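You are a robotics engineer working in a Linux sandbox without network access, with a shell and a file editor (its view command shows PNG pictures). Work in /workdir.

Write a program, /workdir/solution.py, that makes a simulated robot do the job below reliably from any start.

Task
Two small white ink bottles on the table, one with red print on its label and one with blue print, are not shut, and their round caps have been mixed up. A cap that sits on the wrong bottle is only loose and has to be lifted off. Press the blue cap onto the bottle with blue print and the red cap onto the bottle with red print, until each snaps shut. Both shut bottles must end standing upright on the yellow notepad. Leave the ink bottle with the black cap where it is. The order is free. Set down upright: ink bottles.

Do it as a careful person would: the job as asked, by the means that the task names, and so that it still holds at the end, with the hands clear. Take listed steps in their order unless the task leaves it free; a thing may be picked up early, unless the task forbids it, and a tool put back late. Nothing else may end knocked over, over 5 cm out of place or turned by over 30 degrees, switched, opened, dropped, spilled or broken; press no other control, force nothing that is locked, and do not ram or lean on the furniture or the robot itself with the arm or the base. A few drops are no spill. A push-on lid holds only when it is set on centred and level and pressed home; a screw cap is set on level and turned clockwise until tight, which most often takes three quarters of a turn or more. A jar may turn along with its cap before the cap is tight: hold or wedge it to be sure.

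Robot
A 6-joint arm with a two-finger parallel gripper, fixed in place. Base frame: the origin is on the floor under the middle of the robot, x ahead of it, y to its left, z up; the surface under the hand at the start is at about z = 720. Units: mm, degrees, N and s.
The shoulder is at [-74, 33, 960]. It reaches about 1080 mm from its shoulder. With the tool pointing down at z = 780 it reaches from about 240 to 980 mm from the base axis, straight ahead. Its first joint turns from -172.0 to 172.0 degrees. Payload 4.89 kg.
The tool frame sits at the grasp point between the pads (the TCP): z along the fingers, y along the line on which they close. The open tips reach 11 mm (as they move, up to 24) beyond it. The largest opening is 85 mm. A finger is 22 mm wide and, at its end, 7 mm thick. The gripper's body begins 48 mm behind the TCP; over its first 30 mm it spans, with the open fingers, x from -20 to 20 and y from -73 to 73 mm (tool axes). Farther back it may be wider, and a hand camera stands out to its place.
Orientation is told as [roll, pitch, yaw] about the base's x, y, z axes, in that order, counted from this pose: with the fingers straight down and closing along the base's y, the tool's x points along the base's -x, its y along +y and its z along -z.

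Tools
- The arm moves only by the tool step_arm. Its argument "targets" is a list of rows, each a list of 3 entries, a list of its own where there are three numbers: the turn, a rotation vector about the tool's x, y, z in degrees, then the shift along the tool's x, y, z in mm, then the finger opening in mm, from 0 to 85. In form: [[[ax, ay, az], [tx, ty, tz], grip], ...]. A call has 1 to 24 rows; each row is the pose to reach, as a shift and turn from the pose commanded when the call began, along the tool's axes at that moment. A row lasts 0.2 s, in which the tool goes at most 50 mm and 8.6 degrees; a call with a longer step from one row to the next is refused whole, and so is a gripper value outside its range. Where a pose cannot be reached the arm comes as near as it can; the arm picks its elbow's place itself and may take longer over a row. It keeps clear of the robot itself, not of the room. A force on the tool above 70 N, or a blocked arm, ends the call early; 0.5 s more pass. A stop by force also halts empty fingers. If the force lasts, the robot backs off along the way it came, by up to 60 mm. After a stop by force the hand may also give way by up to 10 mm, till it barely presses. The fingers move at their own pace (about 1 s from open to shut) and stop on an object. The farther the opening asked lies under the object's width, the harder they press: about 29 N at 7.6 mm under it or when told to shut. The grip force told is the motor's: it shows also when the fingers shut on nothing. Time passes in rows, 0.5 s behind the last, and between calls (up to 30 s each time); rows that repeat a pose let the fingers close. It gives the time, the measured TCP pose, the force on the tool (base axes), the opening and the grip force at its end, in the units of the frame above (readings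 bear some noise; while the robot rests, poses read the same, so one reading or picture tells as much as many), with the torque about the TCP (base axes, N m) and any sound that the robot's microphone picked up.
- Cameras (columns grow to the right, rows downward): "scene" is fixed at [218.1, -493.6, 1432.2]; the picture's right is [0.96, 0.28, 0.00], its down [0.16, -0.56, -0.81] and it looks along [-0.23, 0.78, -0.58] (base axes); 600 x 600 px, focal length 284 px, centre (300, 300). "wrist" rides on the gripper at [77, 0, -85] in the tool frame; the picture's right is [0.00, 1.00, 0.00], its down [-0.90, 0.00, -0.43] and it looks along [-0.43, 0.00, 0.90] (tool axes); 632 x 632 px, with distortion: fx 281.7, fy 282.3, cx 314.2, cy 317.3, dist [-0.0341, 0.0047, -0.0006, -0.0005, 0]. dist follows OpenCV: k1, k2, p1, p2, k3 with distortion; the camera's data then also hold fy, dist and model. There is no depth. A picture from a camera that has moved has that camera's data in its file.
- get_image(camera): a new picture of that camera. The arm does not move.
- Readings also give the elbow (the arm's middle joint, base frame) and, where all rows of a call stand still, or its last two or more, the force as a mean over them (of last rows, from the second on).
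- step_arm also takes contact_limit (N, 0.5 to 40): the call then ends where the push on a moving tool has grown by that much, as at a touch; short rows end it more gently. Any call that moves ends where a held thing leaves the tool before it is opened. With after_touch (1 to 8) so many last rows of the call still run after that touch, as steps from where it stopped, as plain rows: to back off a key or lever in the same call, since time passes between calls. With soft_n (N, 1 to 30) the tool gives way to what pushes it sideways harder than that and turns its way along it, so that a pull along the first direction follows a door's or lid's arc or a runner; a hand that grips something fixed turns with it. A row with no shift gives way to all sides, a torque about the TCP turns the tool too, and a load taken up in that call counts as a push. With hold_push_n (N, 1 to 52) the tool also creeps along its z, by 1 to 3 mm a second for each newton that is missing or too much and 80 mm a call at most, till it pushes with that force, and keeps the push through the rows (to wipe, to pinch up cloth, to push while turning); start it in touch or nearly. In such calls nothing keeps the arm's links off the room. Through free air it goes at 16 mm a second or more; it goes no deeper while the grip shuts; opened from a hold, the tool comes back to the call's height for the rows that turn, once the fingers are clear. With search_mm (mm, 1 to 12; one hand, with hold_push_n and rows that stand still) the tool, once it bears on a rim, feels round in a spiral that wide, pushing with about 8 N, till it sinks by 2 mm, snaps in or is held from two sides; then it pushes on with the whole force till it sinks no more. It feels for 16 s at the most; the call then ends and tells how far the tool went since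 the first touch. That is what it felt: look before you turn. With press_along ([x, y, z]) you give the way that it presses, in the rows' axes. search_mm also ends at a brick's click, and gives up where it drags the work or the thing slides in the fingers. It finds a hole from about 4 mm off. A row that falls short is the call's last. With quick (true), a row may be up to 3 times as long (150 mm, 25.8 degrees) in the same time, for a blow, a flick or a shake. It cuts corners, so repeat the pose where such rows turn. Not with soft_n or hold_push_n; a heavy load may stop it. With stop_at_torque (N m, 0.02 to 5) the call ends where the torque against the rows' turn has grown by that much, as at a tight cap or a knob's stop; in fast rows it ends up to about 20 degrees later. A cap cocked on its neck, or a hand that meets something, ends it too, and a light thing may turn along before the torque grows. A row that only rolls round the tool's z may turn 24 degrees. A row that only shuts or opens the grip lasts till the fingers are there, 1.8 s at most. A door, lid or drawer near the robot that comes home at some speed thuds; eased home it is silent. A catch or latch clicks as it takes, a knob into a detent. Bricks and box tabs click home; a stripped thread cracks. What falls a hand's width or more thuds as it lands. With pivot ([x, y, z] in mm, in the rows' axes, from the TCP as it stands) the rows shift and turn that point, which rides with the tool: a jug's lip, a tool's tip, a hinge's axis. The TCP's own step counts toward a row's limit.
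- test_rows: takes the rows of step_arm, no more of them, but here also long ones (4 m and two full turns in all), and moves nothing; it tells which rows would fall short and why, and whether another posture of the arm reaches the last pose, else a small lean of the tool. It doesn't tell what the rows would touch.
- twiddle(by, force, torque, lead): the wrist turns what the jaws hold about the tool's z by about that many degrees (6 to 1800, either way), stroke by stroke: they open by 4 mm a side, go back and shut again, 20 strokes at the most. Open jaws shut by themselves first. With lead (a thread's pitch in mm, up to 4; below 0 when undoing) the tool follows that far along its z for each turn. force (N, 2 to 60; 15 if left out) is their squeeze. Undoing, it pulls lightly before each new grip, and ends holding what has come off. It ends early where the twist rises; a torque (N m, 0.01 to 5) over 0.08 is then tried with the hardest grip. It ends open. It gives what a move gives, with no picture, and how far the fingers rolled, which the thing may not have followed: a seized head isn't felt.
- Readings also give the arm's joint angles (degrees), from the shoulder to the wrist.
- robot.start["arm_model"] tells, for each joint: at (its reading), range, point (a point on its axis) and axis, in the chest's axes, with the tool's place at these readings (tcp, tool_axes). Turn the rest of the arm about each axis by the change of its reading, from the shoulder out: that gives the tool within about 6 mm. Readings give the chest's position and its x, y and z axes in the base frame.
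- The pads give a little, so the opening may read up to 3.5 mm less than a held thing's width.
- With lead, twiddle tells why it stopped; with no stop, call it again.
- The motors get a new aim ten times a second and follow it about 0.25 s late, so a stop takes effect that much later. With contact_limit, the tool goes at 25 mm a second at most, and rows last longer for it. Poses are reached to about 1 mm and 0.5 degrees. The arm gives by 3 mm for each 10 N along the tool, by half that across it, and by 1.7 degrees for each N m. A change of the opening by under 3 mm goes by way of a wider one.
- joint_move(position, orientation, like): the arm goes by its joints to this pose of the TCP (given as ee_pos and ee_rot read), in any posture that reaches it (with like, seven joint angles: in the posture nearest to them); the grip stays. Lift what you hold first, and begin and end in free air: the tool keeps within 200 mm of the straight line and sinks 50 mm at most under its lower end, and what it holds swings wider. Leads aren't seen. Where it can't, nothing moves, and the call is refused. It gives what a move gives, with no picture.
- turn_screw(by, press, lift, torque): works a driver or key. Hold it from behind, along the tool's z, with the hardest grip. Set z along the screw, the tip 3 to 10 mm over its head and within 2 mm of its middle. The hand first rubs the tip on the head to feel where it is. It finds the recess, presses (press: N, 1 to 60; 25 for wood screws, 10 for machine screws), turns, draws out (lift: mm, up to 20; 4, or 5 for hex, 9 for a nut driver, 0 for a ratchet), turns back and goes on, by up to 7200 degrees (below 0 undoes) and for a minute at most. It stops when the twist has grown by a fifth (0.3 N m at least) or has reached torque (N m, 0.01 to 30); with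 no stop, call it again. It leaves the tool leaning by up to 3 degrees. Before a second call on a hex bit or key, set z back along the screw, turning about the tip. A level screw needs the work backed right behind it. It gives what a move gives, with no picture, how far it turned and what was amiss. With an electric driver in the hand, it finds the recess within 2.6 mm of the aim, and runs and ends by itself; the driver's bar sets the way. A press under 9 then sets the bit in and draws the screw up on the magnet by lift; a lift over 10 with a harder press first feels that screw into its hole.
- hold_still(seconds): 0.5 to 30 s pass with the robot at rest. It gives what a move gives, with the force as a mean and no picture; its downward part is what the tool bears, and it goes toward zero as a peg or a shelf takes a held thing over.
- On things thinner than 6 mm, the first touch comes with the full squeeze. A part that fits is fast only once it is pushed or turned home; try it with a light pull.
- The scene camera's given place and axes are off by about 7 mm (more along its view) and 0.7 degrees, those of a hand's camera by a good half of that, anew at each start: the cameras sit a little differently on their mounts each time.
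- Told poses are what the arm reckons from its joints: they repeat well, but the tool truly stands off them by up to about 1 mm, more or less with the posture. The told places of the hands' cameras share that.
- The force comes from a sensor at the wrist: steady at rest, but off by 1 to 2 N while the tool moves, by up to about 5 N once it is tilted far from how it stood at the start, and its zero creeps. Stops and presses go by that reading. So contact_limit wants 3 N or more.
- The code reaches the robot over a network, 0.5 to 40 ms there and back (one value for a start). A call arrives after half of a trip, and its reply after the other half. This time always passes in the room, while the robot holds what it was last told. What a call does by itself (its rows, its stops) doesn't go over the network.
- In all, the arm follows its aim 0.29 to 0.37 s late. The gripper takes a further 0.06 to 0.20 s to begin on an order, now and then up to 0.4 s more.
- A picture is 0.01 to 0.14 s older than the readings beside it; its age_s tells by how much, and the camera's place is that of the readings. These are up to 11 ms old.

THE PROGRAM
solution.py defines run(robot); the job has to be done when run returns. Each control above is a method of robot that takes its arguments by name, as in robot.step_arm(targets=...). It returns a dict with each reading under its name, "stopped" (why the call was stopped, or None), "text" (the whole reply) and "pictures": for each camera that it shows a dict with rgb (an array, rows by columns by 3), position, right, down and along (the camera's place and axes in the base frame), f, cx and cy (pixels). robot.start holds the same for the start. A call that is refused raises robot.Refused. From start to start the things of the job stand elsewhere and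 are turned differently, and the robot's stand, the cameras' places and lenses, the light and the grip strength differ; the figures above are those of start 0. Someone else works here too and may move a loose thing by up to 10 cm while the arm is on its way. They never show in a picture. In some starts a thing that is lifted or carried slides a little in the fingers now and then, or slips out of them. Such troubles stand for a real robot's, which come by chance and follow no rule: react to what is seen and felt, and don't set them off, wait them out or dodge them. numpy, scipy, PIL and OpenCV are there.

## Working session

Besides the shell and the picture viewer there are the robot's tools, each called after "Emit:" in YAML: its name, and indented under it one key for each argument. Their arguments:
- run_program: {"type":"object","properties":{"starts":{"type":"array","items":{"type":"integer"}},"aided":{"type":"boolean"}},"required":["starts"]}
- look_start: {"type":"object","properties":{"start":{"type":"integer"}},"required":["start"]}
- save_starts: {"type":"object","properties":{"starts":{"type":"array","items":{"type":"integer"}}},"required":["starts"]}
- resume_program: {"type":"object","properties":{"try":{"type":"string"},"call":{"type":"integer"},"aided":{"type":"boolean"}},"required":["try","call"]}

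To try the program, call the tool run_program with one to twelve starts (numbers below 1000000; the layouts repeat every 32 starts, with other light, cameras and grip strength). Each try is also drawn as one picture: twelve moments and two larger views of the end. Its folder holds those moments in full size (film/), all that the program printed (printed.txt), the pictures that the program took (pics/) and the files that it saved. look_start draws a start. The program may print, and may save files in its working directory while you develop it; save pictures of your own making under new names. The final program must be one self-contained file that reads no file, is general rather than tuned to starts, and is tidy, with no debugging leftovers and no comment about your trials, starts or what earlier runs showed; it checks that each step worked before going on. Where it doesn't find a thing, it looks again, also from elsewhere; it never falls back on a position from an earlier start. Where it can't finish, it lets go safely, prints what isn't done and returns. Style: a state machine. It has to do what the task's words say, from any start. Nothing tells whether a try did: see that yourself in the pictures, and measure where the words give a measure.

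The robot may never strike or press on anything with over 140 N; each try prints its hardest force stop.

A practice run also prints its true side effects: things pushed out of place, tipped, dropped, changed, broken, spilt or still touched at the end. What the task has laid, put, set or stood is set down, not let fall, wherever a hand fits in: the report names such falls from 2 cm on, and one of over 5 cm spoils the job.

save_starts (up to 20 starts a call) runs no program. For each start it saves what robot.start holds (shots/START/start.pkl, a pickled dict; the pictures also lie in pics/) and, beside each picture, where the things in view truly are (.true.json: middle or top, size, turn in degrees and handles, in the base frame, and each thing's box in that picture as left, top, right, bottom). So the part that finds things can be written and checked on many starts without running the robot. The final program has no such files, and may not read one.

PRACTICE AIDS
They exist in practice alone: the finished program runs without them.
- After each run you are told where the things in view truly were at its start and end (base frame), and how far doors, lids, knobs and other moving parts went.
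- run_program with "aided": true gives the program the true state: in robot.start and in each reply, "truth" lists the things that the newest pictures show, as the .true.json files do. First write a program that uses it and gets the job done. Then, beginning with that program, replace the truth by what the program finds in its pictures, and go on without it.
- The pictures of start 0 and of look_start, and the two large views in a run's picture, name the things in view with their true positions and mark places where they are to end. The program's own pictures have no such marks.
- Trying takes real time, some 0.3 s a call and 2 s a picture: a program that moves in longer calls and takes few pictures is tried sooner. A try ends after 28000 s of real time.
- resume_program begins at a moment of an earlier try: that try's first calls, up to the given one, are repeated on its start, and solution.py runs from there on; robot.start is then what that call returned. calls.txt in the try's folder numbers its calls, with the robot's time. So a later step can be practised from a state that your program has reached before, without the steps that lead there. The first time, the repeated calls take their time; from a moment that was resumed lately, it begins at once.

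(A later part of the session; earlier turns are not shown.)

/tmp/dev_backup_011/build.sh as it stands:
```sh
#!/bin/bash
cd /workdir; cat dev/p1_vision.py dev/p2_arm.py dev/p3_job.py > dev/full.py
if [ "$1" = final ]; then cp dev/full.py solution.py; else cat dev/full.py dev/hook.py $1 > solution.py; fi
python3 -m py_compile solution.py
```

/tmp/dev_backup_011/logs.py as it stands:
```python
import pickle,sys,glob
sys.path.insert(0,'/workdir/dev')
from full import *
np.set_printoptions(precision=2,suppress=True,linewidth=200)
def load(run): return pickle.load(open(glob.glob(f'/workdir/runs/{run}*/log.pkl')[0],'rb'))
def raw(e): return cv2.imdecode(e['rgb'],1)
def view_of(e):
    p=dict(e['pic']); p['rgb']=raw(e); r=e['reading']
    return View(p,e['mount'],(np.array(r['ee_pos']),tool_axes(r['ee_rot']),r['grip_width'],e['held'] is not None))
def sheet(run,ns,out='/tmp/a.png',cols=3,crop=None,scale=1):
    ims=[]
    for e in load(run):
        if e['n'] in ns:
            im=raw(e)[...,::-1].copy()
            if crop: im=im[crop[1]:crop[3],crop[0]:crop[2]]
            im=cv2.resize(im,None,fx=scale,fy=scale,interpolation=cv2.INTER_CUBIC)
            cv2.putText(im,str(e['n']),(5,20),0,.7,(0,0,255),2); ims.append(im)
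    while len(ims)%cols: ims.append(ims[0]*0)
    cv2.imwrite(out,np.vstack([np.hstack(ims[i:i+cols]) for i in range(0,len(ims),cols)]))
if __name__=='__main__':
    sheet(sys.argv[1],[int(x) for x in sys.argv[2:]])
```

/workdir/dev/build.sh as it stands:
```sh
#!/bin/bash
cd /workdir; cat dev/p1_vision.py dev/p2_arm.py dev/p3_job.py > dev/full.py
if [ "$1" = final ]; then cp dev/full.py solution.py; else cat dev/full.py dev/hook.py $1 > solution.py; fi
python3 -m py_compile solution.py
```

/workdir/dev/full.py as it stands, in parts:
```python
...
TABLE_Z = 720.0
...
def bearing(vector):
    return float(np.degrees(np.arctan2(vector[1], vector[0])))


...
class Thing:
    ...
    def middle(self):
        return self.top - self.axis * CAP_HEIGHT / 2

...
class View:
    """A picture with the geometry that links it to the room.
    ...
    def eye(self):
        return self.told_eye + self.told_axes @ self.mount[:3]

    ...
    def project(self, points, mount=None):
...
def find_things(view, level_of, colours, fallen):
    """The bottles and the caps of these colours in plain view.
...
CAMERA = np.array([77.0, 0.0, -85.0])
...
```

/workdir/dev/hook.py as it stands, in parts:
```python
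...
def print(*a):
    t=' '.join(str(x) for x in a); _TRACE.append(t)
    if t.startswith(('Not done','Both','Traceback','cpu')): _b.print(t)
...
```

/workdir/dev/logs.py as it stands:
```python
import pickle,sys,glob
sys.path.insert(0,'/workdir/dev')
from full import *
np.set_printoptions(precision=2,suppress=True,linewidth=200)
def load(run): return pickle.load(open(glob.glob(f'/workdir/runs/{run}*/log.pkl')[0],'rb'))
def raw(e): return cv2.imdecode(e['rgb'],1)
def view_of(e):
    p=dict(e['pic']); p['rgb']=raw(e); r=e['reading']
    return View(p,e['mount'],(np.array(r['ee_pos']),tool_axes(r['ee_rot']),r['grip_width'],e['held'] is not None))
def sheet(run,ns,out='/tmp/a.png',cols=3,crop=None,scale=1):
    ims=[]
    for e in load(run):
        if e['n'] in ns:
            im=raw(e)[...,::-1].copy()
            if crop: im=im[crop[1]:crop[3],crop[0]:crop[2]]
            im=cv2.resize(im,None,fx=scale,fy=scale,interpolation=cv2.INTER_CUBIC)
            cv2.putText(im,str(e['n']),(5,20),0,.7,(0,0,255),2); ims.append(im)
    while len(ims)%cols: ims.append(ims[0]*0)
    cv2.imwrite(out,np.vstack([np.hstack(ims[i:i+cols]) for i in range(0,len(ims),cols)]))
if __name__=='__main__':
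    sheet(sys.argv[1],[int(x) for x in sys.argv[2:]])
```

Emit:
run_program:
  starts: [28,29,30,31,1060,2093,3126,4159,5192,6225,7258,8291]

```text
start 28: the program ran to its end; ended at 215 s after 163 calls; force stops 0; side effects: none; picture: runs/023_start28/film.png
truly, at the start (base frame, mm): ink refill pot middle [100.0, 509.0, 748.0], turned 0.0 degrees; ink refill pot middle [250.0, 509.0, 748.0], turned 0.0 degrees; test log pad middle [212.0, 685.0, 724.0], turned -4.0 degrees; refill pot cap middle [250.0, 509.0, 772.0], turned 0.0 degrees; ruler middle [-140.0, 688.0, 721.0], turned 2.0 degrees
truly, at the end (base frame, mm): ink refill pot middle [225.0, 703.0, 756.0], turned -9.0 degrees; ink refill pot middle [192.0, 634.0, 756.0], turned 8.0 degrees; test log pad middle [212.0, 685.0, 724.0], turned -4.0 degrees; refill pot cap middle [192.0, 634.0, 780.0], turned 5.0 degrees; refill pot cap middle [225.0, 703.0, 780.0], turned 7.0 degrees; refill pot cap middle [460.0, 519.0, 772.0], turned 0.0 degrees; ink refill pot middle [460.0, 519.0, 748.0], turned 0.0 degrees; ruler middle [-140.0, 688.0, 721.0], turned 2.0 degrees
Both bottles are shut and stand on the notepad.

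start 29: the program ran to its end; ended at 204 s after 160 calls; force stops 0; side effects: none; picture: runs/023_start29/film.png
truly, at the start (base frame, mm): ink refill pot middle [326.0, 705.0, 748.0], turned 63.0 degrees; ink refill pot middle [250.0, 749.0, 748.0], turned 0.0 degrees; test log pad middle [301.0, 886.0, 724.0], turned 86.0 degrees; refill pot cap middle [250.0, 749.0, 772.0], turned 0.0 degrees
truly, at the end (base frame, mm): ink refill pot middle [326.0, 842.0, 756.0], turned 66.0 degrees; ink refill pot middle [250.0, 849.0, 756.0], turned -29.0 degrees; test log pad middle [301.0, 886.0, 724.0], turned 86.0 degrees; refill pot cap middle [326.0, 842.0, 780.0], turned -3.0 degrees; refill pot cap middle [250.0, 849.0, 780.0], turned -25.0 degrees; refill pot cap middle [460.0, 759.0, 772.0], turned 0.0 degrees; marker cap middle [135.0, 1096.0, 846.0], turned 46.0 degrees; marker cap middle [147.0, 1110.0, 848.0], turned 41.0 degrees; marker cap middle [145.0, 1126.0, 848.0], turned -71.0 degrees; marker cap middle [130.0, 1115.0, 848.0], turned 21.0 degrees; ink refill pot middle [460.0, 759.0, 748.0], turned 0.0 degrees; marker middle [133.0, 1114.0, 794.0], turned 41.0 degrees; marker middle [120.0, 1104.0, 794.0], turned 46.0 degrees; pen cup middle [121.0, 1119.0, 773.0], turned 0.0 degrees
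Both bottles are shut and stand on the notepad.

start 30: the program ran to its end; ended at 359 s after 274 calls; force stops 0; side effects: none; picture: runs/023_start30/film.png
truly, at the start (base frame, mm): ink refill pot middle [254.0, 619.0, 748.0], turned 116.0 degrees; ink refill pot middle [300.0, 496.0, 748.0], turned 0.0 degrees; test log pad middle [207.0, 864.0, 724.0], turned -170.0 degrees; ruler middle [-90.0, 638.0, 721.0], turned 2.0 degrees; marker cap middle [-368.0, 628.0, 732.0], turned -92.0 degrees; marker cap middle [-368.0, 691.0, 732.0], turned 92.0 degrees; marker middle [-417.0, 658.0, 731.0], turned 88.0 degrees; marker middle [-423.0, 628.0, 731.0], turned -92.0 degrees; tray of untested markers middle [-420.0, 675.0, 727.0], turned 0.0 degrees
truly, at the end (base frame, mm): ink refill pot middle [181.0, 852.0, 756.0], turned 100.0 degrees; ink refill pot middle [253.0, 820.0, 756.0], turned 27.0 degrees; test log pad middle [207.0, 864.0, 724.0], turned -170.0 degrees; refill pot cap middle [181.0, 852.0, 780.0], turned -7.0 degrees; refill pot cap middle [253.0, 820.0, 780.0], turned 26.0 degrees; marker cap middle [185.0, 1046.0, 846.0], turned 46.0 degrees; marker cap middle [197.0, 1060.0, 848.0], turned 41.0 degrees; marker cap middle [180.0, 1065.0, 848.0], turned 21.0 degrees; marker cap middle [195.0, 1076.0, 848.0], turned -71.0 degrees; marker middle [170.0, 1054.0, 794.0], turned 46.0 degrees; marker middle [183.0, 1064.0, 794.0], turned 41.0 degrees; marker middle [168.0, 1071.0, 795.0], turned 21.0 degrees; pen cup middle [171.0, 1069.0, 773.0], turned 0.0 degrees; paper strip middle [-76.0, 881.0, 724.0], its own corners [[-122.0, 732.0, 720.0], [-29.0, 733.0, 738.0], [-32.0, 1030.0, 733.0], [-126.0, 1029.0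, 720.0]], 100% lying open
carry_bottle: a move was stopped (stopped in row 11: the held thing left the tool; the commanded pose is now the measured one)
carry_bottle: the bottle rests on something else
take_bottle: a thing has moved
carry_bottle: a move was stopped (stopped in row 10: the held thing left the tool; the commanded pose is now the measured one)
Both bottles are shut and stand on the notepad.

start 31: the program ran to its end; ended at 216 s after 165 calls; force stops 0; side effects: none; picture: runs/023_start31/film.png
truly, at the start (base frame, mm): ink refill pot middle [180.0, 690.0, 748.0], turned -156.0 degrees; ink refill pot middle [300.0, 700.0, 748.0], turned 0.0 degrees; test log pad middle [371.0, 971.0, 724.0], turned -40.0 degrees; refill pot cap middle [300.0, 700.0, 772.0], turned 0.0 degrees; refill pot cap middle [400.0, 720.0, 727.0], turned 0.0 degrees; refill pot cap middle [510.0, 710.0, 772.0], turned 0.0 degrees
truly, at the end (base frame, mm): ink refill pot middle [298.0, 942.0, 756.0], turned -160.0 degrees; ink refill pot middle [353.0, 890.0, 756.0], turned 0.0 degrees; test log pad middle [371.0, 971.0, 724.0], turned -40.0 degrees; refill pot cap middle [353.0, 890.0, 780.0], turned 6.0 degrees; refill pot cap middle [298.0, 942.0, 780.0], turned 2.0 degrees; marker cap middle [197.0, 1060.0, 848.0], turned 41.0 degrees; marker cap middle [185.0, 1046.0, 846.0], turned 46.0 degrees; marker cap middle [195.0, 1076.0, 848.0], turned -71.0 degrees; marker cap middle [180.0, 1065.0, 848.0], turned 21.0 degrees; marker middle [183.0, 1064.0, 794.0], turned 41.0 degrees; marker middle [170.0, 1054.0, 794.0], turned 46.0 degrees; marker middle [182.0, 1082.0, 795.0], turned -71.0 degrees; pen cup middle [171.0, 1069.0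, 773.0], turned 0.0 degrees; ink refill pot middle [510.0, 710.0, 748.0], turned 0.0 degrees
Both bottles are shut and stand on the notepad.

start 1060: the program ran to its end; ended at 225 s after 172 calls; force stops 0; side effects: none; picture: runs/023_start1060/film.png
truly, at the start (base frame, mm): ink refill pot middle [50.0, 470.0, 748.0], turned 0.0 degrees; ink refill pot middle [200.0, 470.0, 748.0], turned 0.0 degrees; test log pad middle [102.0, 811.0, 724.0], turned -27.0 degrees; ruler middle [-190.0, 588.0, 721.0], turned 2.0 degrees; refill pot cap middle [200.0, 470.0, 772.0], turned 0.0 degrees
truly, at the end (base frame, mm): ink refill pot middle [128.0, 822.0, 756.0], turned -6.0 degrees; ink refill pot middle [70.0, 773.0, 756.0], turned 15.0 degrees; test log pad middle [102.0, 811.0, 724.0], turned -27.0 degrees; refill pot cap middle [70.0, 773.0, 780.0], turned 17.0 degrees; refill pot cap middle [128.0, 822.0, 780.0], turned 12.0 degrees; marker cap middle [85.0, 996.0, 846.0], turned 46.0 degrees; marker cap middle [97.0, 1010.0, 848.0], turned 41.0 degrees; marker cap middle [80.0, 1015.0, 848.0], turned 21.0 degrees; marker cap middle [95.0, 1026.0, 848.0], turned -71.0 degrees; marker middle [70.0, 1004.0, 794.0], turned 46.0 degrees; marker middle [83.0, 1014.0, 794.0], turned 41.0 degrees; marker middle [68.0, 1021.0, 795.0], turned 21.0 degrees; pen cup middle [71.0, 1019.0, 773.0], turned 0.0 degrees; paper strip middle [-176.0, 831.0, 724.0], its own corners [[-222.0, 682.0, 720.0], [-129.0, 683.0, 738.0], [-132.0, 980.0, 733.0], [-226.0, 979.0, 720.0]], 100% lying open; ruler middle [-190.0, 588.0, 721.0], turned 2.0 degrees
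Both bottles are shut and stand on the notepad.

start 2093: the program ran to its end; ended at 218 s after 162 calls; force stops 0; side effects: none; picture: runs/023_start2093/film.png
truly, at the start (base frame, mm): ink refill pot middle [159.0, 612.0, 748.0], turned 116.0 degrees; ink refill pot middle [250.0, 567.0, 748.0], turned 0.0 degrees; test log pad middle [115.0, 810.0, 724.0], turned -20.0 degrees; ruler middle [-140.0, 638.0, 721.0], turned 2.0 degrees; marker cap middle [-418.0, 628.0, 732.0], turned -92.0 degrees; marker cap middle [-418.0, 691.0, 732.0], turned 92.0 degrees; marker middle [-467.0, 658.0, 731.0], turned 88.0 degrees; marker middle [-473.0, 628.0, 731.0], turned -92.0 degrees; tray of untested markers middle [-470.0, 675.0, 727.0], turned 0.0 degrees; marker middle [-473.0, 691.0, 731.0], turned 92.0 degrees
truly, at the end (base frame, mm): ink refill pot middle [140.0, 827.0, 756.0], turned 119.0 degrees; ink refill pot middle [114.0, 754.0, 756.0], turned 14.0 degrees; test log pad middle [115.0, 810.0, 724.0], turned -20.0 degrees; refill pot cap middle [114.0, 754.0, 780.0], turned 15.0 degrees; refill pot cap middle [140.0, 827.0, 780.0], turned 10.0 degrees; marker cap middle [135.0, 1046.0, 846.0], turned 46.0 degrees; marker cap middle [147.0, 1060.0, 848.0], turned 41.0 degrees; marker cap middle [130.0, 1065.0, 848.0], turned 21.0 degrees; marker middle [120.0, 1054.0, 794.0], turned 46.0 degrees; marker middle [133.0, 1064.0, 794.0], turned 41.0 degrees; marker middle [118.0, 1071.0, 795.0], turned 21.0 degrees; pen cup middle [121.0, 1069.0, 773.0], turned 0.0 degrees; paper strip middle [-126.0, 881.0, 724.0], its own corners [[-172.0, 732.0, 720.0], [-79.0, 733.0, 738.0], [-82.0, 1030.0, 733.0], [-176.0, 1029.0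, 720.0]], 100% lying open; ruler middle [-140.0, 638.0, 721.0], turned 2.0 degrees
Both bottles are shut and stand on the notepad.

start 3126: the program ran to its end; ended at 242 s after 183 calls; force stops 0; side effects: none; picture: runs/023_start3126/film.png
truly, at the start (base frame, mm): ink refill pot middle [179.0, 676.0, 748.0], turned -18.0 degrees; ink refill pot middle [200.0, 582.0, 748.0], turned 0.0 degrees; test log pad middle [106.0, 838.0, 724.0], turned 13.0 degrees; refill pot cap middle [200.0, 582.0, 772.0], turned 0.0 degrees; ruler middle [-190.0, 638.0, 721.0], turned 2.0 degrees; refill pot cap middle [410.0, 592.0, 772.0], turned 0.0 degrees; refill pot cap middle [300.0, 720.0, 727.0], turned 0.0 degrees
truly, at the end (base frame, mm): ink refill pot middle [109.0, 786.0, 756.0], turned -12.0 degrees; ink refill pot middle [84.0, 857.0, 756.0], turned 12.0 degrees; test log pad middle [106.0, 838.0, 724.0], turned 13.0 degrees; refill pot cap middle [109.0, 786.0, 780.0], turned 10.0 degrees; refill pot cap middle [84.0, 857.0, 781.0], turned 14.0 degrees; marker cap middle [85.0, 1046.0, 846.0], turned 46.0 degrees; marker cap middle [97.0, 1060.0, 848.0], turned 41.0 degrees; marker cap middle [80.0, 1065.0, 848.0], turned 21.0 degrees; marker cap middle [95.0, 1076.0, 848.0], turned -71.0 degrees; marker middle [70.0, 1054.0, 794.0], turned 46.0 degrees; marker middle [83.0, 1064.0, 794.0], turned 41.0 degrees; marker middle [68.0, 1071.0, 795.0], turned 21.0 degrees; pen cup middle [71.0, 1069.0, 773.0], turned 0.0 degrees; paper strip middle [-176.0, 881.0, 724.0], its own corners [[-222.0, 732.0, 720.0], [-129.0, 733.0, 738.0], [-132.0, 1030.0, 733.0], [-226.0, 1029.0, 720.0]], 100% lying open; refill pot cap middle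 [410.0, 592.0, 772.0], turned 0.0 degrees; ruler middle [-190.0, 638.0, 721.0], turned 2.0 degrees
Both bottles are shut and stand on the notepad.

start 4159: the program ran to its end; ended at 297 s after 225 calls; force stops 0; side effects: none; picture: runs/023_start4159/film.png
truly, at the start (base frame, mm): ink refill pot middle [180.0, 690.0, 748.0], turned -156.0 degrees; ink refill pot middle [300.0, 700.0, 748.0], turned 0.0 degrees; test log pad middle [371.0, 971.0, 724.0], turned -40.0 degrees; refill pot cap middle [300.0, 700.0, 772.0], turned 0.0 degrees; refill pot cap middle [400.0, 720.0, 727.0], turned 0.0 degrees; refill pot cap middle [510.0, 710.0, 772.0], turned 0.0 degrees; ink refill pot middle [510.0, 710.0, 748.0], turned 0.0 degrees
truly, at the end (base frame, mm): ink refill pot middle [300.0, 941.0, 756.0], turned -161.0 degrees; ink refill pot middle [355.0, 885.0, 756.0], turned -3.0 degrees; test log pad middle [371.0, 971.0, 724.0], turned -40.0 degrees; refill pot cap middle [355.0, 885.0, 780.0], turned 3.0 degrees; refill pot cap middle [300.0, 941.0, 780.0], turned 4.0 degrees; marker cap middle [197.0, 1060.0, 848.0], turned 41.0 degrees; marker cap middle [185.0, 1046.0, 846.0], turned 46.0 degrees; marker cap middle [195.0, 1076.0, 848.0], turned -71.0 degrees; marker cap middle [180.0, 1065.0, 848.0], turned 21.0 degrees; marker middle [183.0, 1064.0, 794.0], turned 41.0 degrees; marker middle [170.0, 1054.0, 794.0], turned 46.0 degrees; marker middle [182.0, 1082.0, 795.0], turned -71.0 degrees; marker middle [168.0, 1071.0, 795.0], turned 21.0 degrees; pen cup middle [171.0, 1069.0, 773.0], turned 0.0 degrees; refill pot cap middle [510.0, 710.0, 772.0], turned 0.0 degrees; ink refill pot middle [510.0, 710.0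, 748.0], turned 0.0 degrees
carry_bottle: a move was stopped (stopped in row 1: the held thing left the tool; the commanded pose is now the measured one)
carry_bottle: a move was stopped (stopped in row 9: the held thing left the tool; the commanded pose is now the measured one)
Both bottles are shut and stand on the notepad.

start 5192: the program ran to its end; ended at 724 s after 513 calls; force stops 0; side effects: refill red/cap tipped; picture: runs/023_start5192/film.png
truly, at the start (base frame, mm): ink refill pot middle [218.0, 671.0, 748.0], turned 69.0 degrees; ink refill pot middle [300.0, 672.0, 748.0], turned 0.0 degrees; test log pad middle [211.0, 898.0, 724.0], turned -16.0 degrees; refill pot cap middle [300.0, 672.0, 772.0], turned 0.0 degrees
truly, at the end (base frame, mm): ink refill pot middle [218.0, 672.0, 748.0], turned 68.0 degrees; ink refill pot middle [300.0, 672.0, 748.0], turned 0.0 degrees; test log pad middle [199.0, 900.0, 724.0], turned -12.0 degrees; marker cap middle [185.0, 1096.0, 846.0], turned 46.0 degrees; marker cap middle [197.0, 1110.0, 848.0], turned 41.0 degrees; marker cap middle [180.0, 1115.0, 848.0], turned 21.0 degrees; marker cap middle [195.0, 1126.0, 848.0], turned -71.0 degrees; marker middle [170.0, 1104.0, 794.0], turned 46.0 degrees; marker middle [183.0, 1114.0, 794.0], turned 41.0 degrees; marker middle [168.0, 1121.0, 795.0], turned 21.0 degrees; pen cup middle [171.0, 1119.0, 773.0], turned 0.0 degrees; refill pot cap middle [218.0, 672.0, 772.0], turned 4.0 degrees; refill pot cap middle [265.0, 685.0, 736.0], turned -133.0 degrees; paper strip middle [-76.0, 931.0, 724.0], its own corners [[-122.0, 782.0, 720.0], [-29.0, 783.0, 738.0], [-32.0, 1080.0, 733.0], [-126.0, 1079.0, 720.0]], 100%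 lying open
set_cap: a move was stopped (stopped in row 1: the held thing left the tool; the commanded pose is now the measured one)
take_cap: a thing isn't where it was seen
take_cap: a thing isn't where it was seen
take_cap: a thing has moved
take_cap: a thing isn't where it was seen
take_cap: a thing isn't where it was seen
take_cap: a thing isn't where it was seen
take_cap: a thing has moved
take_cap: a thing isn't where it was seen
take_cap: a thing has moved
take_cap: a thing isn't where it was seen
take_cap: a thing isn't where it was seen
take_cap: a thing isn't where it was seen
take_cap: the fingers didn't close on the cap
recover: a move was stopped (stopped in row 3: the held thing left the tool; the commanded pose is now the measured one)
take_cap: a thing isn't where it was seen
take_cap: a thing isn't where it was seen
Not done: the blue bottle isn't seen to stand on the notepad; the red bottle isn't shut; the red bottle isn't seen to stand on the notepad.

start 6225: the program ran to its end; ended at 215 s after 163 calls; force stops 0; side effects: none; picture: runs/023_start6225/film.png
truly, at the start (base frame, mm): ink refill pot middle [226.0, 680.0, 748.0], turned 100.0 degrees; ink refill pot middle [250.0, 741.0, 748.0], turned 0.0 degrees; test log pad middle [109.0, 955.0, 724.0], turned -113.0 degrees; refill pot cap middle [460.0, 751.0, 772.0], turned 0.0 degrees; ink refill pot middle [460.0, 751.0, 748.0], turned 0.0 degrees
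truly, at the end (base frame, mm): ink refill pot middle [72.0, 931.0, 756.0], turned 112.0 degrees; ink refill pot middle [142.0, 902.0, 756.0], turned 23.0 degrees; test log pad middle [109.0, 955.0, 724.0], turned -113.0 degrees; marker cap middle [135.0, 1096.0, 846.0], turned 46.0 degrees; marker cap middle [147.0, 1110.0, 848.0], turned 41.0 degrees; marker cap middle [130.0, 1115.0, 848.0], turned 21.0 degrees; marker cap middle [145.0, 1126.0, 848.0], turned -71.0 degrees; refill pot cap middle [72.0, 931.0, 780.0], turned 14.0 degrees; refill pot cap middle [142.0, 902.0, 780.0], turned 28.0 degrees; marker middle [120.0, 1104.0, 794.0], turned 46.0 degrees; marker middle [118.0, 1121.0, 795.0], turned 21.0 degrees; pen cup middle [121.0, 1119.0, 773.0], turned 0.0 degrees; paper strip middle [-126.0, 931.0, 724.0], its own corners [[-172.0, 782.0, 720.0], [-79.0, 783.0, 738.0], [-82.0, 1080.0, 733.0], [-176.0, 1079.0, 720.0]], 100% lying open
Both bottles are shut and stand on the notepad.

start 7258: the program ran to its end; ended at 274 s after 209 calls; force stops 0; side effects: none; picture: runs/023_start7258/film.png
truly, at the start (base frame, mm): ink refill pot middle [88.0, 724.0, 748.0], turned 47.0 degrees; ink refill pot middle [200.0, 667.0, 748.0], turned 0.0 degrees; test log pad middle [239.0, 988.0, 724.0], turned 93.0 degrees; ruler middle [-190.0, 688.0, 721.0], turned 2.0 degrees; refill pot cap middle [200.0, 667.0, 772.0], turned 0.0 degrees
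truly, at the end (base frame, mm): ink refill pot middle [269.0, 945.0, 756.0], turned 33.0 degrees; ink refill pot middle [195.0, 938.0, 756.0], turned -12.0 degrees; test log pad middle [239.0, 988.0, 724.0], turned 93.0 degrees; refill pot cap middle [269.0, 945.0, 780.0], turned -2.0 degrees; refill pot cap middle [195.0, 938.0, 780.0], turned -6.0 degrees; marker cap middle [85.0, 1096.0, 846.0], turned 46.0 degrees; marker cap middle [97.0, 1110.0, 848.0], turned 41.0 degrees; marker cap middle [95.0, 1126.0, 848.0], turned -71.0 degrees; marker cap middle [80.0, 1115.0, 848.0], turned 21.0 degrees; marker middle [83.0, 1114.0, 794.0], turned 41.0 degrees; marker middle [70.0, 1104.0, 794.0], turned 46.0 degrees; pen cup middle [71.0, 1119.0, 773.0], turned 0.0 degrees
carry_bottle: a move was stopped (stopped in row 9: the held thing left the tool; the commanded pose is now the measured one)
Both bottles are shut and stand on the notepad.

start 8291: the program ran to its end; ended at 215 s after 162 calls; force stops 0; side effects: none; picture: runs/023_start8291/film.png
truly, at the start (base frame, mm): ink refill pot middle [96.0, 591.0, 748.0], turned -23.0 degrees; ink refill pot middle [200.0, 551.0, 748.0], turned 0.0 degrees; test log pad middle [73.0, 822.0, 724.0], turned -179.0 degrees; refill pot cap middle [410.0, 561.0, 772.0], turned 0.0 degrees; ink refill pot middle [410.0, 561.0, 748.0], turned 0.0 degrees
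truly, at the end (base frame, mm): ink refill pot middle [57.0, 861.0, 756.0], turned -19.0 degrees; ink refill pot middle [91.0, 791.0, 756.0], turned 11.0 degrees; test log pad middle [73.0, 822.0, 724.0], turned -179.0 degrees; refill pot cap middle [91.0, 791.0, 780.0], turned 14.0 degrees; refill pot cap middle [57.0, 861.0, 780.0], turned 15.0 degrees; marker cap middle [85.0, 996.0, 846.0], turned 46.0 degrees; marker cap middle [97.0, 1010.0, 848.0], turned 41.0 degrees; marker cap middle [80.0, 1015.0, 848.0], turned 21.0 degrees; marker cap middle [95.0, 1026.0, 848.0], turned -71.0 degrees; marker middle [70.0, 1004.0, 794.0], turned 46.0 degrees; marker middle [83.0, 1014.0, 794.0], turned 41.0 degrees; marker middle [68.0, 1021.0, 795.0], turned 21.0 degrees; pen cup middle [71.0, 1019.0, 773.0], turned 0.0 degrees; paper strip middle [-176.0, 831.0, 724.0], its own corners [[-222.0, 682.0, 720.0], [-129.0, 683.0, 738.0], [-132.0, 980.0, 733.0], [-226.0, 979.0, 720.0]], 100% lying open; ruler middle [-190.0, 588.0, 721.0], turned 2.0 degrees
Both bottles are shut and stand on the notepad.
```

View /workdir/runs/023_start5192/film.png

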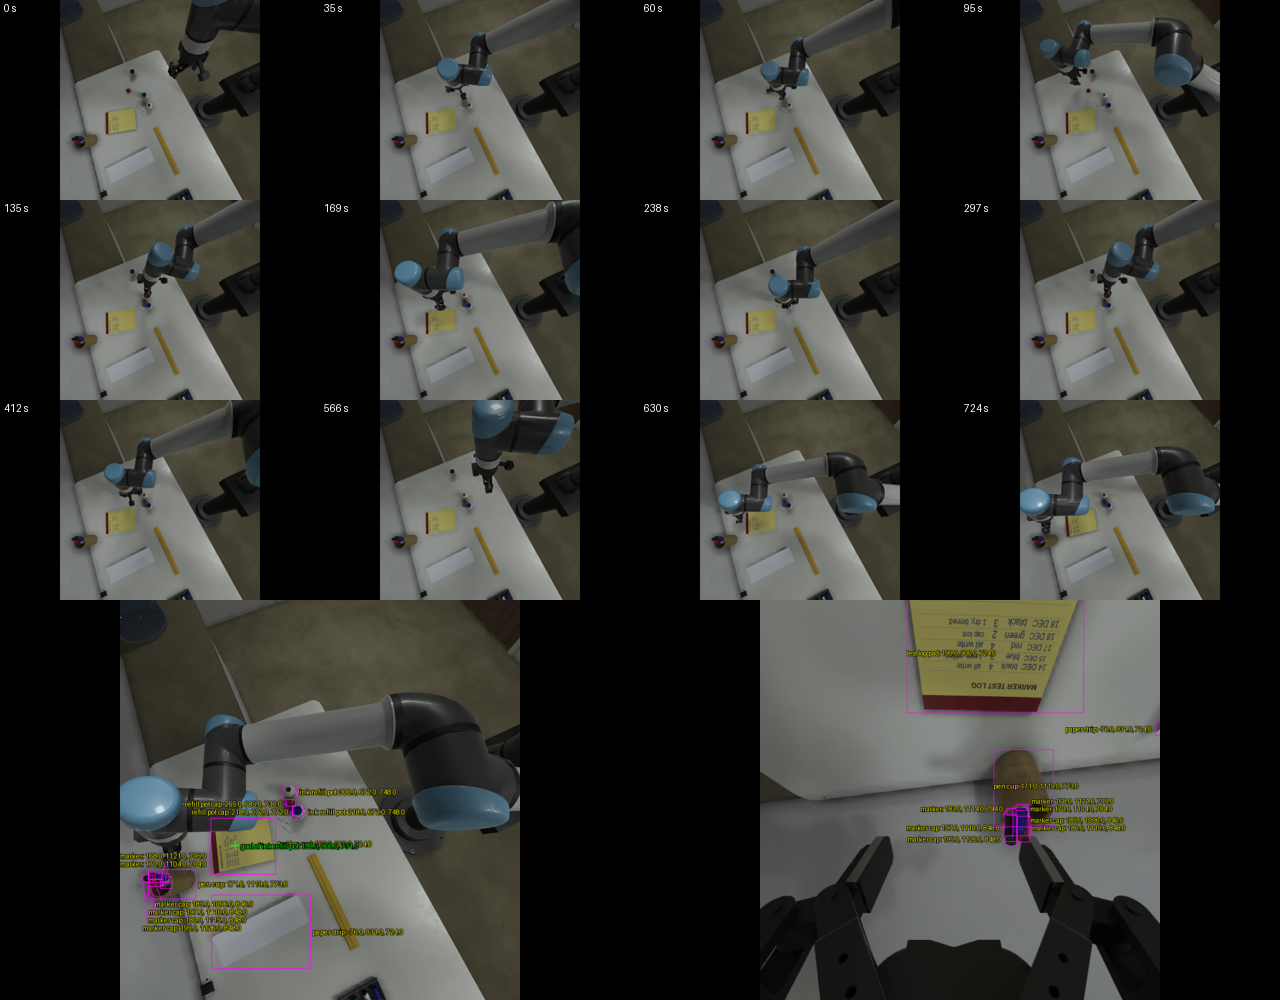

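```bash
cd /workdir && cp solution.py dev/final_v2.py; ls runs/023_start5192/pics | wc -l; ls runs/023_start5192/pics | head -80 | tr '\n' ' '; sed -n 80,135p runs/023_start5192/calls.txt | tr '\n' ';'; cat runs/023_start5192/pics/$(ls runs/023_start5192/pics | grep json | sed -n 30p)
```

```text
332
000_scene.json 000_scene.png 000_wrist.json 000_wrist.png 003_wrist.json 003_wrist.png 007_wrist.json 007_wrist.png 011_wrist.json 011_wrist.png 014_wrist.json 014_wrist.png 018_wrist.json 018_wrist.png 022_wrist.json 022_wrist.png 025_wrist.json 025_wrist.png 029_wrist.json 029_wrist.png 033_wrist.json 033_wrist.png 036_wrist.json 036_wrist.png 040_wrist.json 040_wrist.png 043_wrist.json 043_wrist.png 047_wrist.json 047_wrist.png 050_wrist.json 050_wrist.png 055_wrist.json 055_wrist.png 060_wrist.json 060_wrist.png 065_wrist.json 065_wrist.png 068_wrist.json 068_wrist.png 072_wrist.json 072_wrist.png 086_wrist.json 086_wrist.png 089_wrist.json 089_wrist.png 093_wrist.json 093_wrist.png 096_wrist.json 096_wrist.png 102_wrist.json 102_wrist.png 109_wrist.json 109_wrist.png 113_wrist.json 113_wrist.png 118_wrist.json 118_wrist.png 122_wrist.json 122_wrist.png 125_wrist.json 125_wrist.png 129_wrist.json 129_wrist.png 132_wrist.json 132_wrist.png 136_wrist.json 136_wrist.png 139_wrist.json 139_wrist.png 143_wrist.json 143_wrist.png 146_wrist.json 146_wrist.png 150_wrist.json 150_wrist.png 153_wrist.json 153_wrist.png 157_wrist.json 157_wrist.png 80 98.9 s get_image;81 100.4 s step_arm;82 104.8 s step_arm;83 105.9 s hold_still;84 105.9 s get_image;85 107.6 s step_arm;86 109.8 s step_arm;87 112.2 s step_arm;88 114.0 s step_arm;89 115.2 s hold_still;90 115.2 s get_image;91 117.0 s step_arm;92 118.1 s hold_still;93 118.1 s get_image;94 118.9 s step_arm;95 119.9 s step_arm;96 122.3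 s step_arm;97 123.5 s hold_still;98 123.5 s get_image;99 126.2 s step_arm;100 127.4 s hold_still;101 127.4 s get_image;102 130.2 s step_arm;103 131.3 s hold_still;104 131.4 s get_image;105 134.6 s step_arm;106 135.7 s hold_still;107 135.7 s get_image;108 138.9 s step_arm;109 140.0 s hold_still;110 140.0 s get_image;111 142.3 s step_arm;112 143.4 s hold_still;113 143.4 s get_image;114 146.5 s step_arm;115 147.6 s hold_still;116 147.7 s get_image;117 151.9 s step_arm;118 153.0 s hold_still;119 153.0 s get_image;120 156.0 s step_arm;121 157.1 s hold_still;122 157.2 s get_image;123 160.9 s step_arm;124 162.0 s hold_still;125 162.0 s get_image;126 165.3 s step_arm;127 166.4 s hold_still;128 166.4 s get_image;129 169.4 s step_arm;130 170.5 s hold_still;131 170.5 s get_image;132 173.8 s step_arm;133 174.9 s hold_still;134 174.9 s get_image;135 178.1 s step_arm;{"position": [283.8, 606.4, 1086.7], "right": [-0.9357, 0.3529, 0.0041], "down": [0.2824, 0.7413, 0.6088], "along": [0.2118, 0.5708, -0.7933], "f": 281.7, "cx": 314.2, "cy": 317.3, "fy": 282.3, "dist": [-0.0341, 0.0047, -0.0006, -0.0005, 0], "model": "radial", "age_s": 0.123}
```

```bash
cd /workdir && dev/build.sh && cat dev/x_drop.py dev/x_dropb.py dev/t_tumble2.py
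```

```text
_orig_set=Job.set_cap
_dropped=set()
def _set(self):
    if self.colour in _dropped: return _orig_set(self)
    _dropped.add(self.colour)
    rng=np.random.default_rng(int(abs(self.robot.start['pictures']['wrist']['rgb'][::7,::7].astype(int).sum()))+len(_dropped))
    b=self.bottle(self.colour)
    yaw,tilt=self.stance(b,(self.held.level_tilt,),self.others(b))
    self.measure(b,yaw,tilt)
    mode=rng.choice(MODES); d=heading(rng.uniform(0,360))
    if mode=='rim': top=b.top+d*rng.uniform(2,9)+(CAP_HEIGHT+4)*UP
    elif mode=='high': top=b.top+d*rng.uniform(0,28)+rng.uniform(40,68)*UP
    else: top=b.top-heading(yaw)*rng.uniform(60,90)+45*UP; tilt=tilt-rng.uniform(45,65); 
    print('DROP',mode,top-b.top,tilt)
    pose=pose_with(self.held.top,top,yaw,tilt)
    if not self.arm.reaches(pose): pose=pose_with(self.held.top,top,yaw,self.held.level_tilt)
    self.travel(pose); self.arm.move(pose,pace=6)
    self.arm.fingers(45); self.arm.settle(); self.rise(); self.arm.fingers(0)
    raise Trouble('test drop')
MODES=['rim','high','high','tilt']
Job.set_cap=_set

_orig_carry=Job.carry_bottle
_dropped=set()
def _carry(self):
    if self.colour in _dropped: return _orig_carry(self)
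    _dropped.add(self.colour)
    rng=np.random.default_rng(int(abs(self.robot.start['pictures']['wrist']['rgb'][::7,::7].astype(int).sum()))+len(_dropped))
    a,b=self.held.origin,self.spot; m=rng.uniform(-20,3)
    pts=a+(b-a)*np.linspace(0,1,300)[:,None]; p=pts[np.argmax(self.pad.margin(pts)>m)]
    print('DROP at margin',m,p)
    self.carry_to(p)
    self.arm.fingers(50); self.arm.settle(); self.rise(); self.arm.fingers(0)
    raise Trouble('test drop')
Job.carry_bottle=_carry
from logs import *
L={e['n']:e for e in load('012_start32')}
vs=[view_of(L[n]) for n in(63,66)]
for n in (54,57,60):
    v=view_of(L[n]); g=[x for x in find_things(v,lambda t:TABLE_Z+t.height,('red',),{'red':v.eye}) if x.cap=='red'][0]
    c,s=fit_tumbled(vs,g,7.0); print(n,c.middle,c.lean,bearing(c.axis),s, fit_round(vs,Thing(g.middle+6.7*UP,'red'),20,(7,3,1.5,1.5))[1])
    c=right_way_round(view_of(L[54]),c); print('  ',c.axis)
for run in sys.argv[1:]:
    for e in load(run):
        if not e['mount'].any(): continue
        v=view_of(e)
        for col in COLOURS:
            if e['held'] and e['held']['colour']==col: continue
            ups=find_caps(v,col)
            for t in find_caps(v,col,True):
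                c=[x for x in e['truth'] if x['name']=='refill pot cap' and gap(x['centre'],t.top)<15]
                if not c or not ups: print(run,e['n'],col,'real' if c else 'FALSE',t.top.round(),t.is_bottle,round(t.lean))
```

Emit:
run_program:
  starts: [5192,30]
  aided: true

```text
start 5192: the program ran to its end; ended at 221 s after 170 calls; force stops 0; side effects: none; picture: runs/024_start5192/film.png
truly, at the start (base frame, mm): ink refill pot middle [218.0, 671.0, 748.0], turned 69.0 degrees; ink refill pot middle [300.0, 672.0, 748.0], turned 0.0 degrees; test log pad middle [211.0, 898.0, 724.0], turned -16.0 degrees; refill pot cap middle [300.0, 672.0, 772.0], turned 0.0 degrees
truly, at the end (base frame, mm): ink refill pot middle [233.0, 842.0, 756.0], turned 70.0 degrees; ink refill pot middle [158.0, 838.0, 756.0], turned -3.0 degrees; test log pad middle [211.0, 898.0, 724.0], turned -16.0 degrees; refill pot cap middle [233.0, 842.0, 780.0], turned 5.0 degrees; refill pot cap middle [158.0, 838.0, 780.0], turned 1.0 degrees; marker cap middle [185.0, 1096.0, 846.0], turned 46.0 degrees; marker cap middle [197.0, 1110.0, 848.0], turned 41.0 degrees; marker cap middle [180.0, 1115.0, 848.0], turned 21.0 degrees; marker cap middle [195.0, 1126.0, 848.0], turned -71.0 degrees; marker middle [170.0, 1104.0, 794.0], turned 46.0 degrees; marker middle [183.0, 1114.0, 794.0], turned 41.0 degrees; marker middle [168.0, 1121.0, 795.0], turned 21.0 degrees; pen cup middle [171.0, 1119.0, 773.0], turned 0.0 degrees; paper strip middle [-76.0, 931.0, 724.0], its own corners [[-122.0, 782.0, 720.0], [-29.0, 783.0, 738.0], [-32.0, 1080.0, 733.0], [-126.0, 1079.0, 720.0]], 100% lying open; refill pot cap middle [510.0, 682.0, 772.0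], turned 0.0 degrees; ink refill pot middle [510.0, 682.0, 748.0], turned 0.0 degrees
Both bottles are shut and stand on the notepad.
cpu 9 visits {'survey': 1, 'calibrate': 1, 'plan': 7, 'take_cap': 2, 'set_cap': 2, 'press_cap': 2, 'take_bottle': 2, 'carry_bottle': 2, 'verify': 1}

start 30: the program ran to its end; ended at 222 s after 166 calls; force stops 0; side effects: none; picture: runs/024_start30/film.png
truly, at the start (base frame, mm): ink refill pot middle [254.0, 619.0, 748.0], turned 116.0 degrees; ink refill pot middle [300.0, 496.0, 748.0], turned 0.0 degrees; test log pad middle [207.0, 864.0, 724.0], turned -170.0 degrees; ruler middle [-90.0, 638.0, 721.0], turned 2.0 degrees; marker cap middle [-368.0, 628.0, 732.0], turned -92.0 degrees; marker cap middle [-368.0, 691.0, 732.0], turned 92.0 degrees; marker middle [-417.0, 658.0, 731.0], turned 88.0 degrees; marker middle [-423.0, 628.0, 731.0], turned -92.0 degrees; tray of untested markers middle [-420.0, 675.0, 727.0], turned 0.0 degrees
truly, at the end (base frame, mm): ink refill pot middle [179.0, 855.0, 756.0], turned 126.0 degrees; ink refill pot middle [251.0, 824.0, 756.0], turned 27.0 degrees; test log pad middle [207.0, 864.0, 724.0], turned -170.0 degrees; refill pot cap middle [179.0, 855.0, 780.0], turned 18.0 degrees; refill pot cap middle [251.0, 824.0, 780.0], turned 21.0 degrees; marker cap middle [185.0, 1046.0, 846.0], turned 46.0 degrees; marker cap middle [197.0, 1060.0, 848.0], turned 41.0 degrees; marker cap middle [180.0, 1065.0, 848.0], turned 21.0 degrees; marker cap middle [195.0, 1076.0, 848.0], turned -71.0 degrees; marker middle [170.0, 1054.0, 794.0], turned 46.0 degrees; marker middle [183.0, 1064.0, 794.0], turned 41.0 degrees; marker middle [168.0, 1071.0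, 795.0], turned 21.0 degrees; pen cup middle [171.0, 1069.0, 773.0], turned 0.0 degrees; paper strip middle [-76.0, 881.0, 724.0], its own corners [[-122.0, 732.0, 720.0], [-29.0, 733.0, 738.0], [-32.0, 1030.0, 733.0], [-126.0, 1029.0, 720.0]], 100% lying open
Both bottles are shut and stand on the notepad.
cpu 9 visits {'survey': 1, 'calibrate': 1, 'plan': 7, 'take_cap': 2, 'set_cap': 2, 'press_cap': 2, 'take_bottle': 2, 'carry_bottle': 2, 'verify': 1}
```

```bash
cd /workdir/dev && cat > pics.py <<'EOF'
import json,glob,os
from logs import *
def pics(run,mount):
    out=[]
    for f in sorted(glob.glob(f'/workdir/runs/{run}/pics/*_wrist.png'))[1:]:
        p=json.load(open(f[:-3]+'json')); p['rgb']=cv2.imread(f)[...,::-1]
        cam=np.column_stack([p['right'],p['down'],p['along']])
        rel=np.column_stack([[0,1,0],[-.9,0,-.43],[-.43,0,.9]]); rel/=np.linalg.norm(rel,axis=0)
        axes=cam@rel.T; pos=np.array(p['position'])-axes@CAMERA
        v=View(p,mount,(pos,axes,85.,False)); v.raw=p['rgb']; v.n=int(os.path.basename(f)[:3]); out.append(v)
    return out
def crops(vs,point,half=45,cols=9,size=150,draw=None):
    ims=[]
    for v in vs:
        x,y=np.clip(v.project(np.array(point,float)),0,631).astype(int)
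        im=cv2.copyMakeBorder(v.raw,half,half,half,half,cv2.BORDER_CONSTANT)[y:y+2*half,x:x+2*half,::-1]
        im=np.clip(cv2.resize(im,(size,size),interpolation=cv2.INTER_CUBIC)*1.5,0,255).astype(np.uint8); cv2.putText(im,str(v.n),(3,15),0,.5,(0,255,255),1); ims.append(im)
    while len(ims)%cols: ims.append(ims[0]*0)
    cv2.imwrite('/tmp/a.png',np.vstack([np.hstack(ims[i:i+cols]) for i in range(0,len(ims),cols)]))
EOF
python3 - <<'EOF'
from pics import *
m=load('024_start5192')[-1]['mount']
vs=[v for v in pics('023_start5192',m) if v.n>112][:45]
crops(vs,(265,685,736))
for v in vs:
    T=find_things(v,lambda t:TABLE_Z+t.height,('red',),{'red':0})
    print(v.n,v.eye.round(),[(t.is_bottle,t.middle.round(),round(t.lean),round(bearing(t.axis))) for t in T if t.cap=='red'])
EOF
```

```text
113 [240. 655. 904.] [(False, array([265., 684., 737.]), 85, 137)]
118 [ 229.  462. 1101.] [(True, array([255., 659., 782.]), 119, 131)]
122 [ 283.  607. 1084.] []
125 [259. 707. 976.] []
129 [256. 550. 952.] [(True, array([259., 659., 778.]), 90, 79)]
132 [232. 852. 916.] []
136 [227. 833. 997.] []
139 [338. 858. 917.] []
143 [126. 891. 917.] []
146 [236. 872. 957.] []
150 [ 204.  471. 1100.] []
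153 [ 249.  619. 1083.] []
157 [260. 707. 976.] [(False, array([266., 684., 736.]), 88, 137), (False, array([263., 974., 736.]), 41, 74)]
160 [254. 550. 953.] [(False, array([266., 684., 736.]), 89, -46)]
164 [233. 853. 918.] []
167 [228. 833. 997.] []
170 [337. 858. 917.] []
174 [126. 892. 917.] []
177 [236. 873. 957.] []
181 [ 204.  470. 1099.] []
184 [ 250.  619. 1083.] []
187 [260. 707. 976.] [(False, array([266., 684., 736.]), 88, 137)]
191 [255. 550. 953.] []
194 [223. 564. 912.] []
197 [218. 544. 993.] []
201 [321. 574. 913.] []
204 [147. 627. 913.] [(False, array([276., 685., 737.]), 70, 44)]
207 [334. 715. 900.] []
211 [288. 626. 900.] []
214 [ 214.  467. 1100.] [(True, array([253., 659., 783.]), 131, -3)]
217 [ 263.  614. 1083.] []
221 [259. 708. 976.] [(False, array([266., 684., 736.]), 90, 136), (False, array([263., 974., 736.]), 41, 73)]
224 [256. 549. 953.] [(False, array([266., 684., 736.]), 89, -45)]
227 [235. 851. 915.] []
231 [232. 831. 997.] []
234 [341. 856. 917.] []
237 [130. 891. 917.] []
241 [240. 871. 958.] []
244 [ 203.  471. 1100.] []
247 [ 250.  619. 1084.] []
250 [260. 706. 976.] [(False, array([266., 684., 736.]), 89, 136)]
254 [255. 550. 953.] []
257 [232. 852. 916.] []
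260 [227. 834. 996.] []
263 [337. 858. 917.] []
```

View /tmp/a.png

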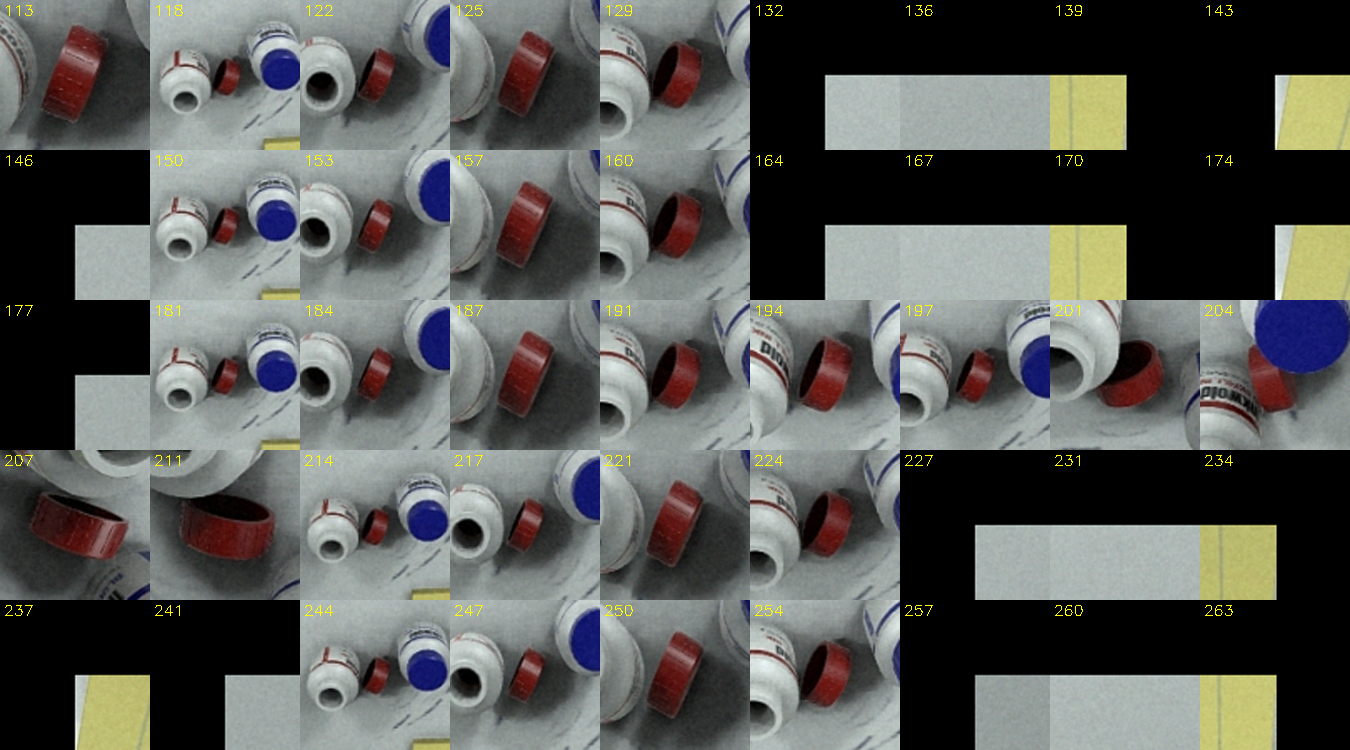

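```bash
cd /workdir/dev && python3 - <<'EOF'
from pics import *
m=load('024_start30')[-1]['mount']
vs=[v for v in pics('023_start30',m)]
vs=[v for v in vs if v.n>=130]
print([v.n for v in vs])
ims=[]
for v in vs[:40]:
    im=np.clip(cv2.resize(v.raw[60:520,86:546,::-1],(230,230),interpolation=cv2.INTER_AREA)*1.3,0,255).astype(np.uint8); cv2.putText(im,str(v.n),(3,15),0,.5,(0,255,255),1); ims.append(im)
while len(ims)%8: ims.append(ims[0]*0)
cv2.imwrite('/tmp/a.png',np.vstack([np.hstack(ims[i:i+8]) for i in range(0,len(ims),8)]))
EOF
```

```text
[130, 133, 136, 141, 146, 153, 156, 159, 163, 166, 169, 174, 178, 182, 192, 195, 199, 202, 205, 208, 212, 215, 218, 221, 225, 228, 232, 237, 244, 248, 251, 254, 257, 260, 265, 269, 272, 279, 282, 285, 288, 293, 297, 300, 307, 310, 313]
```

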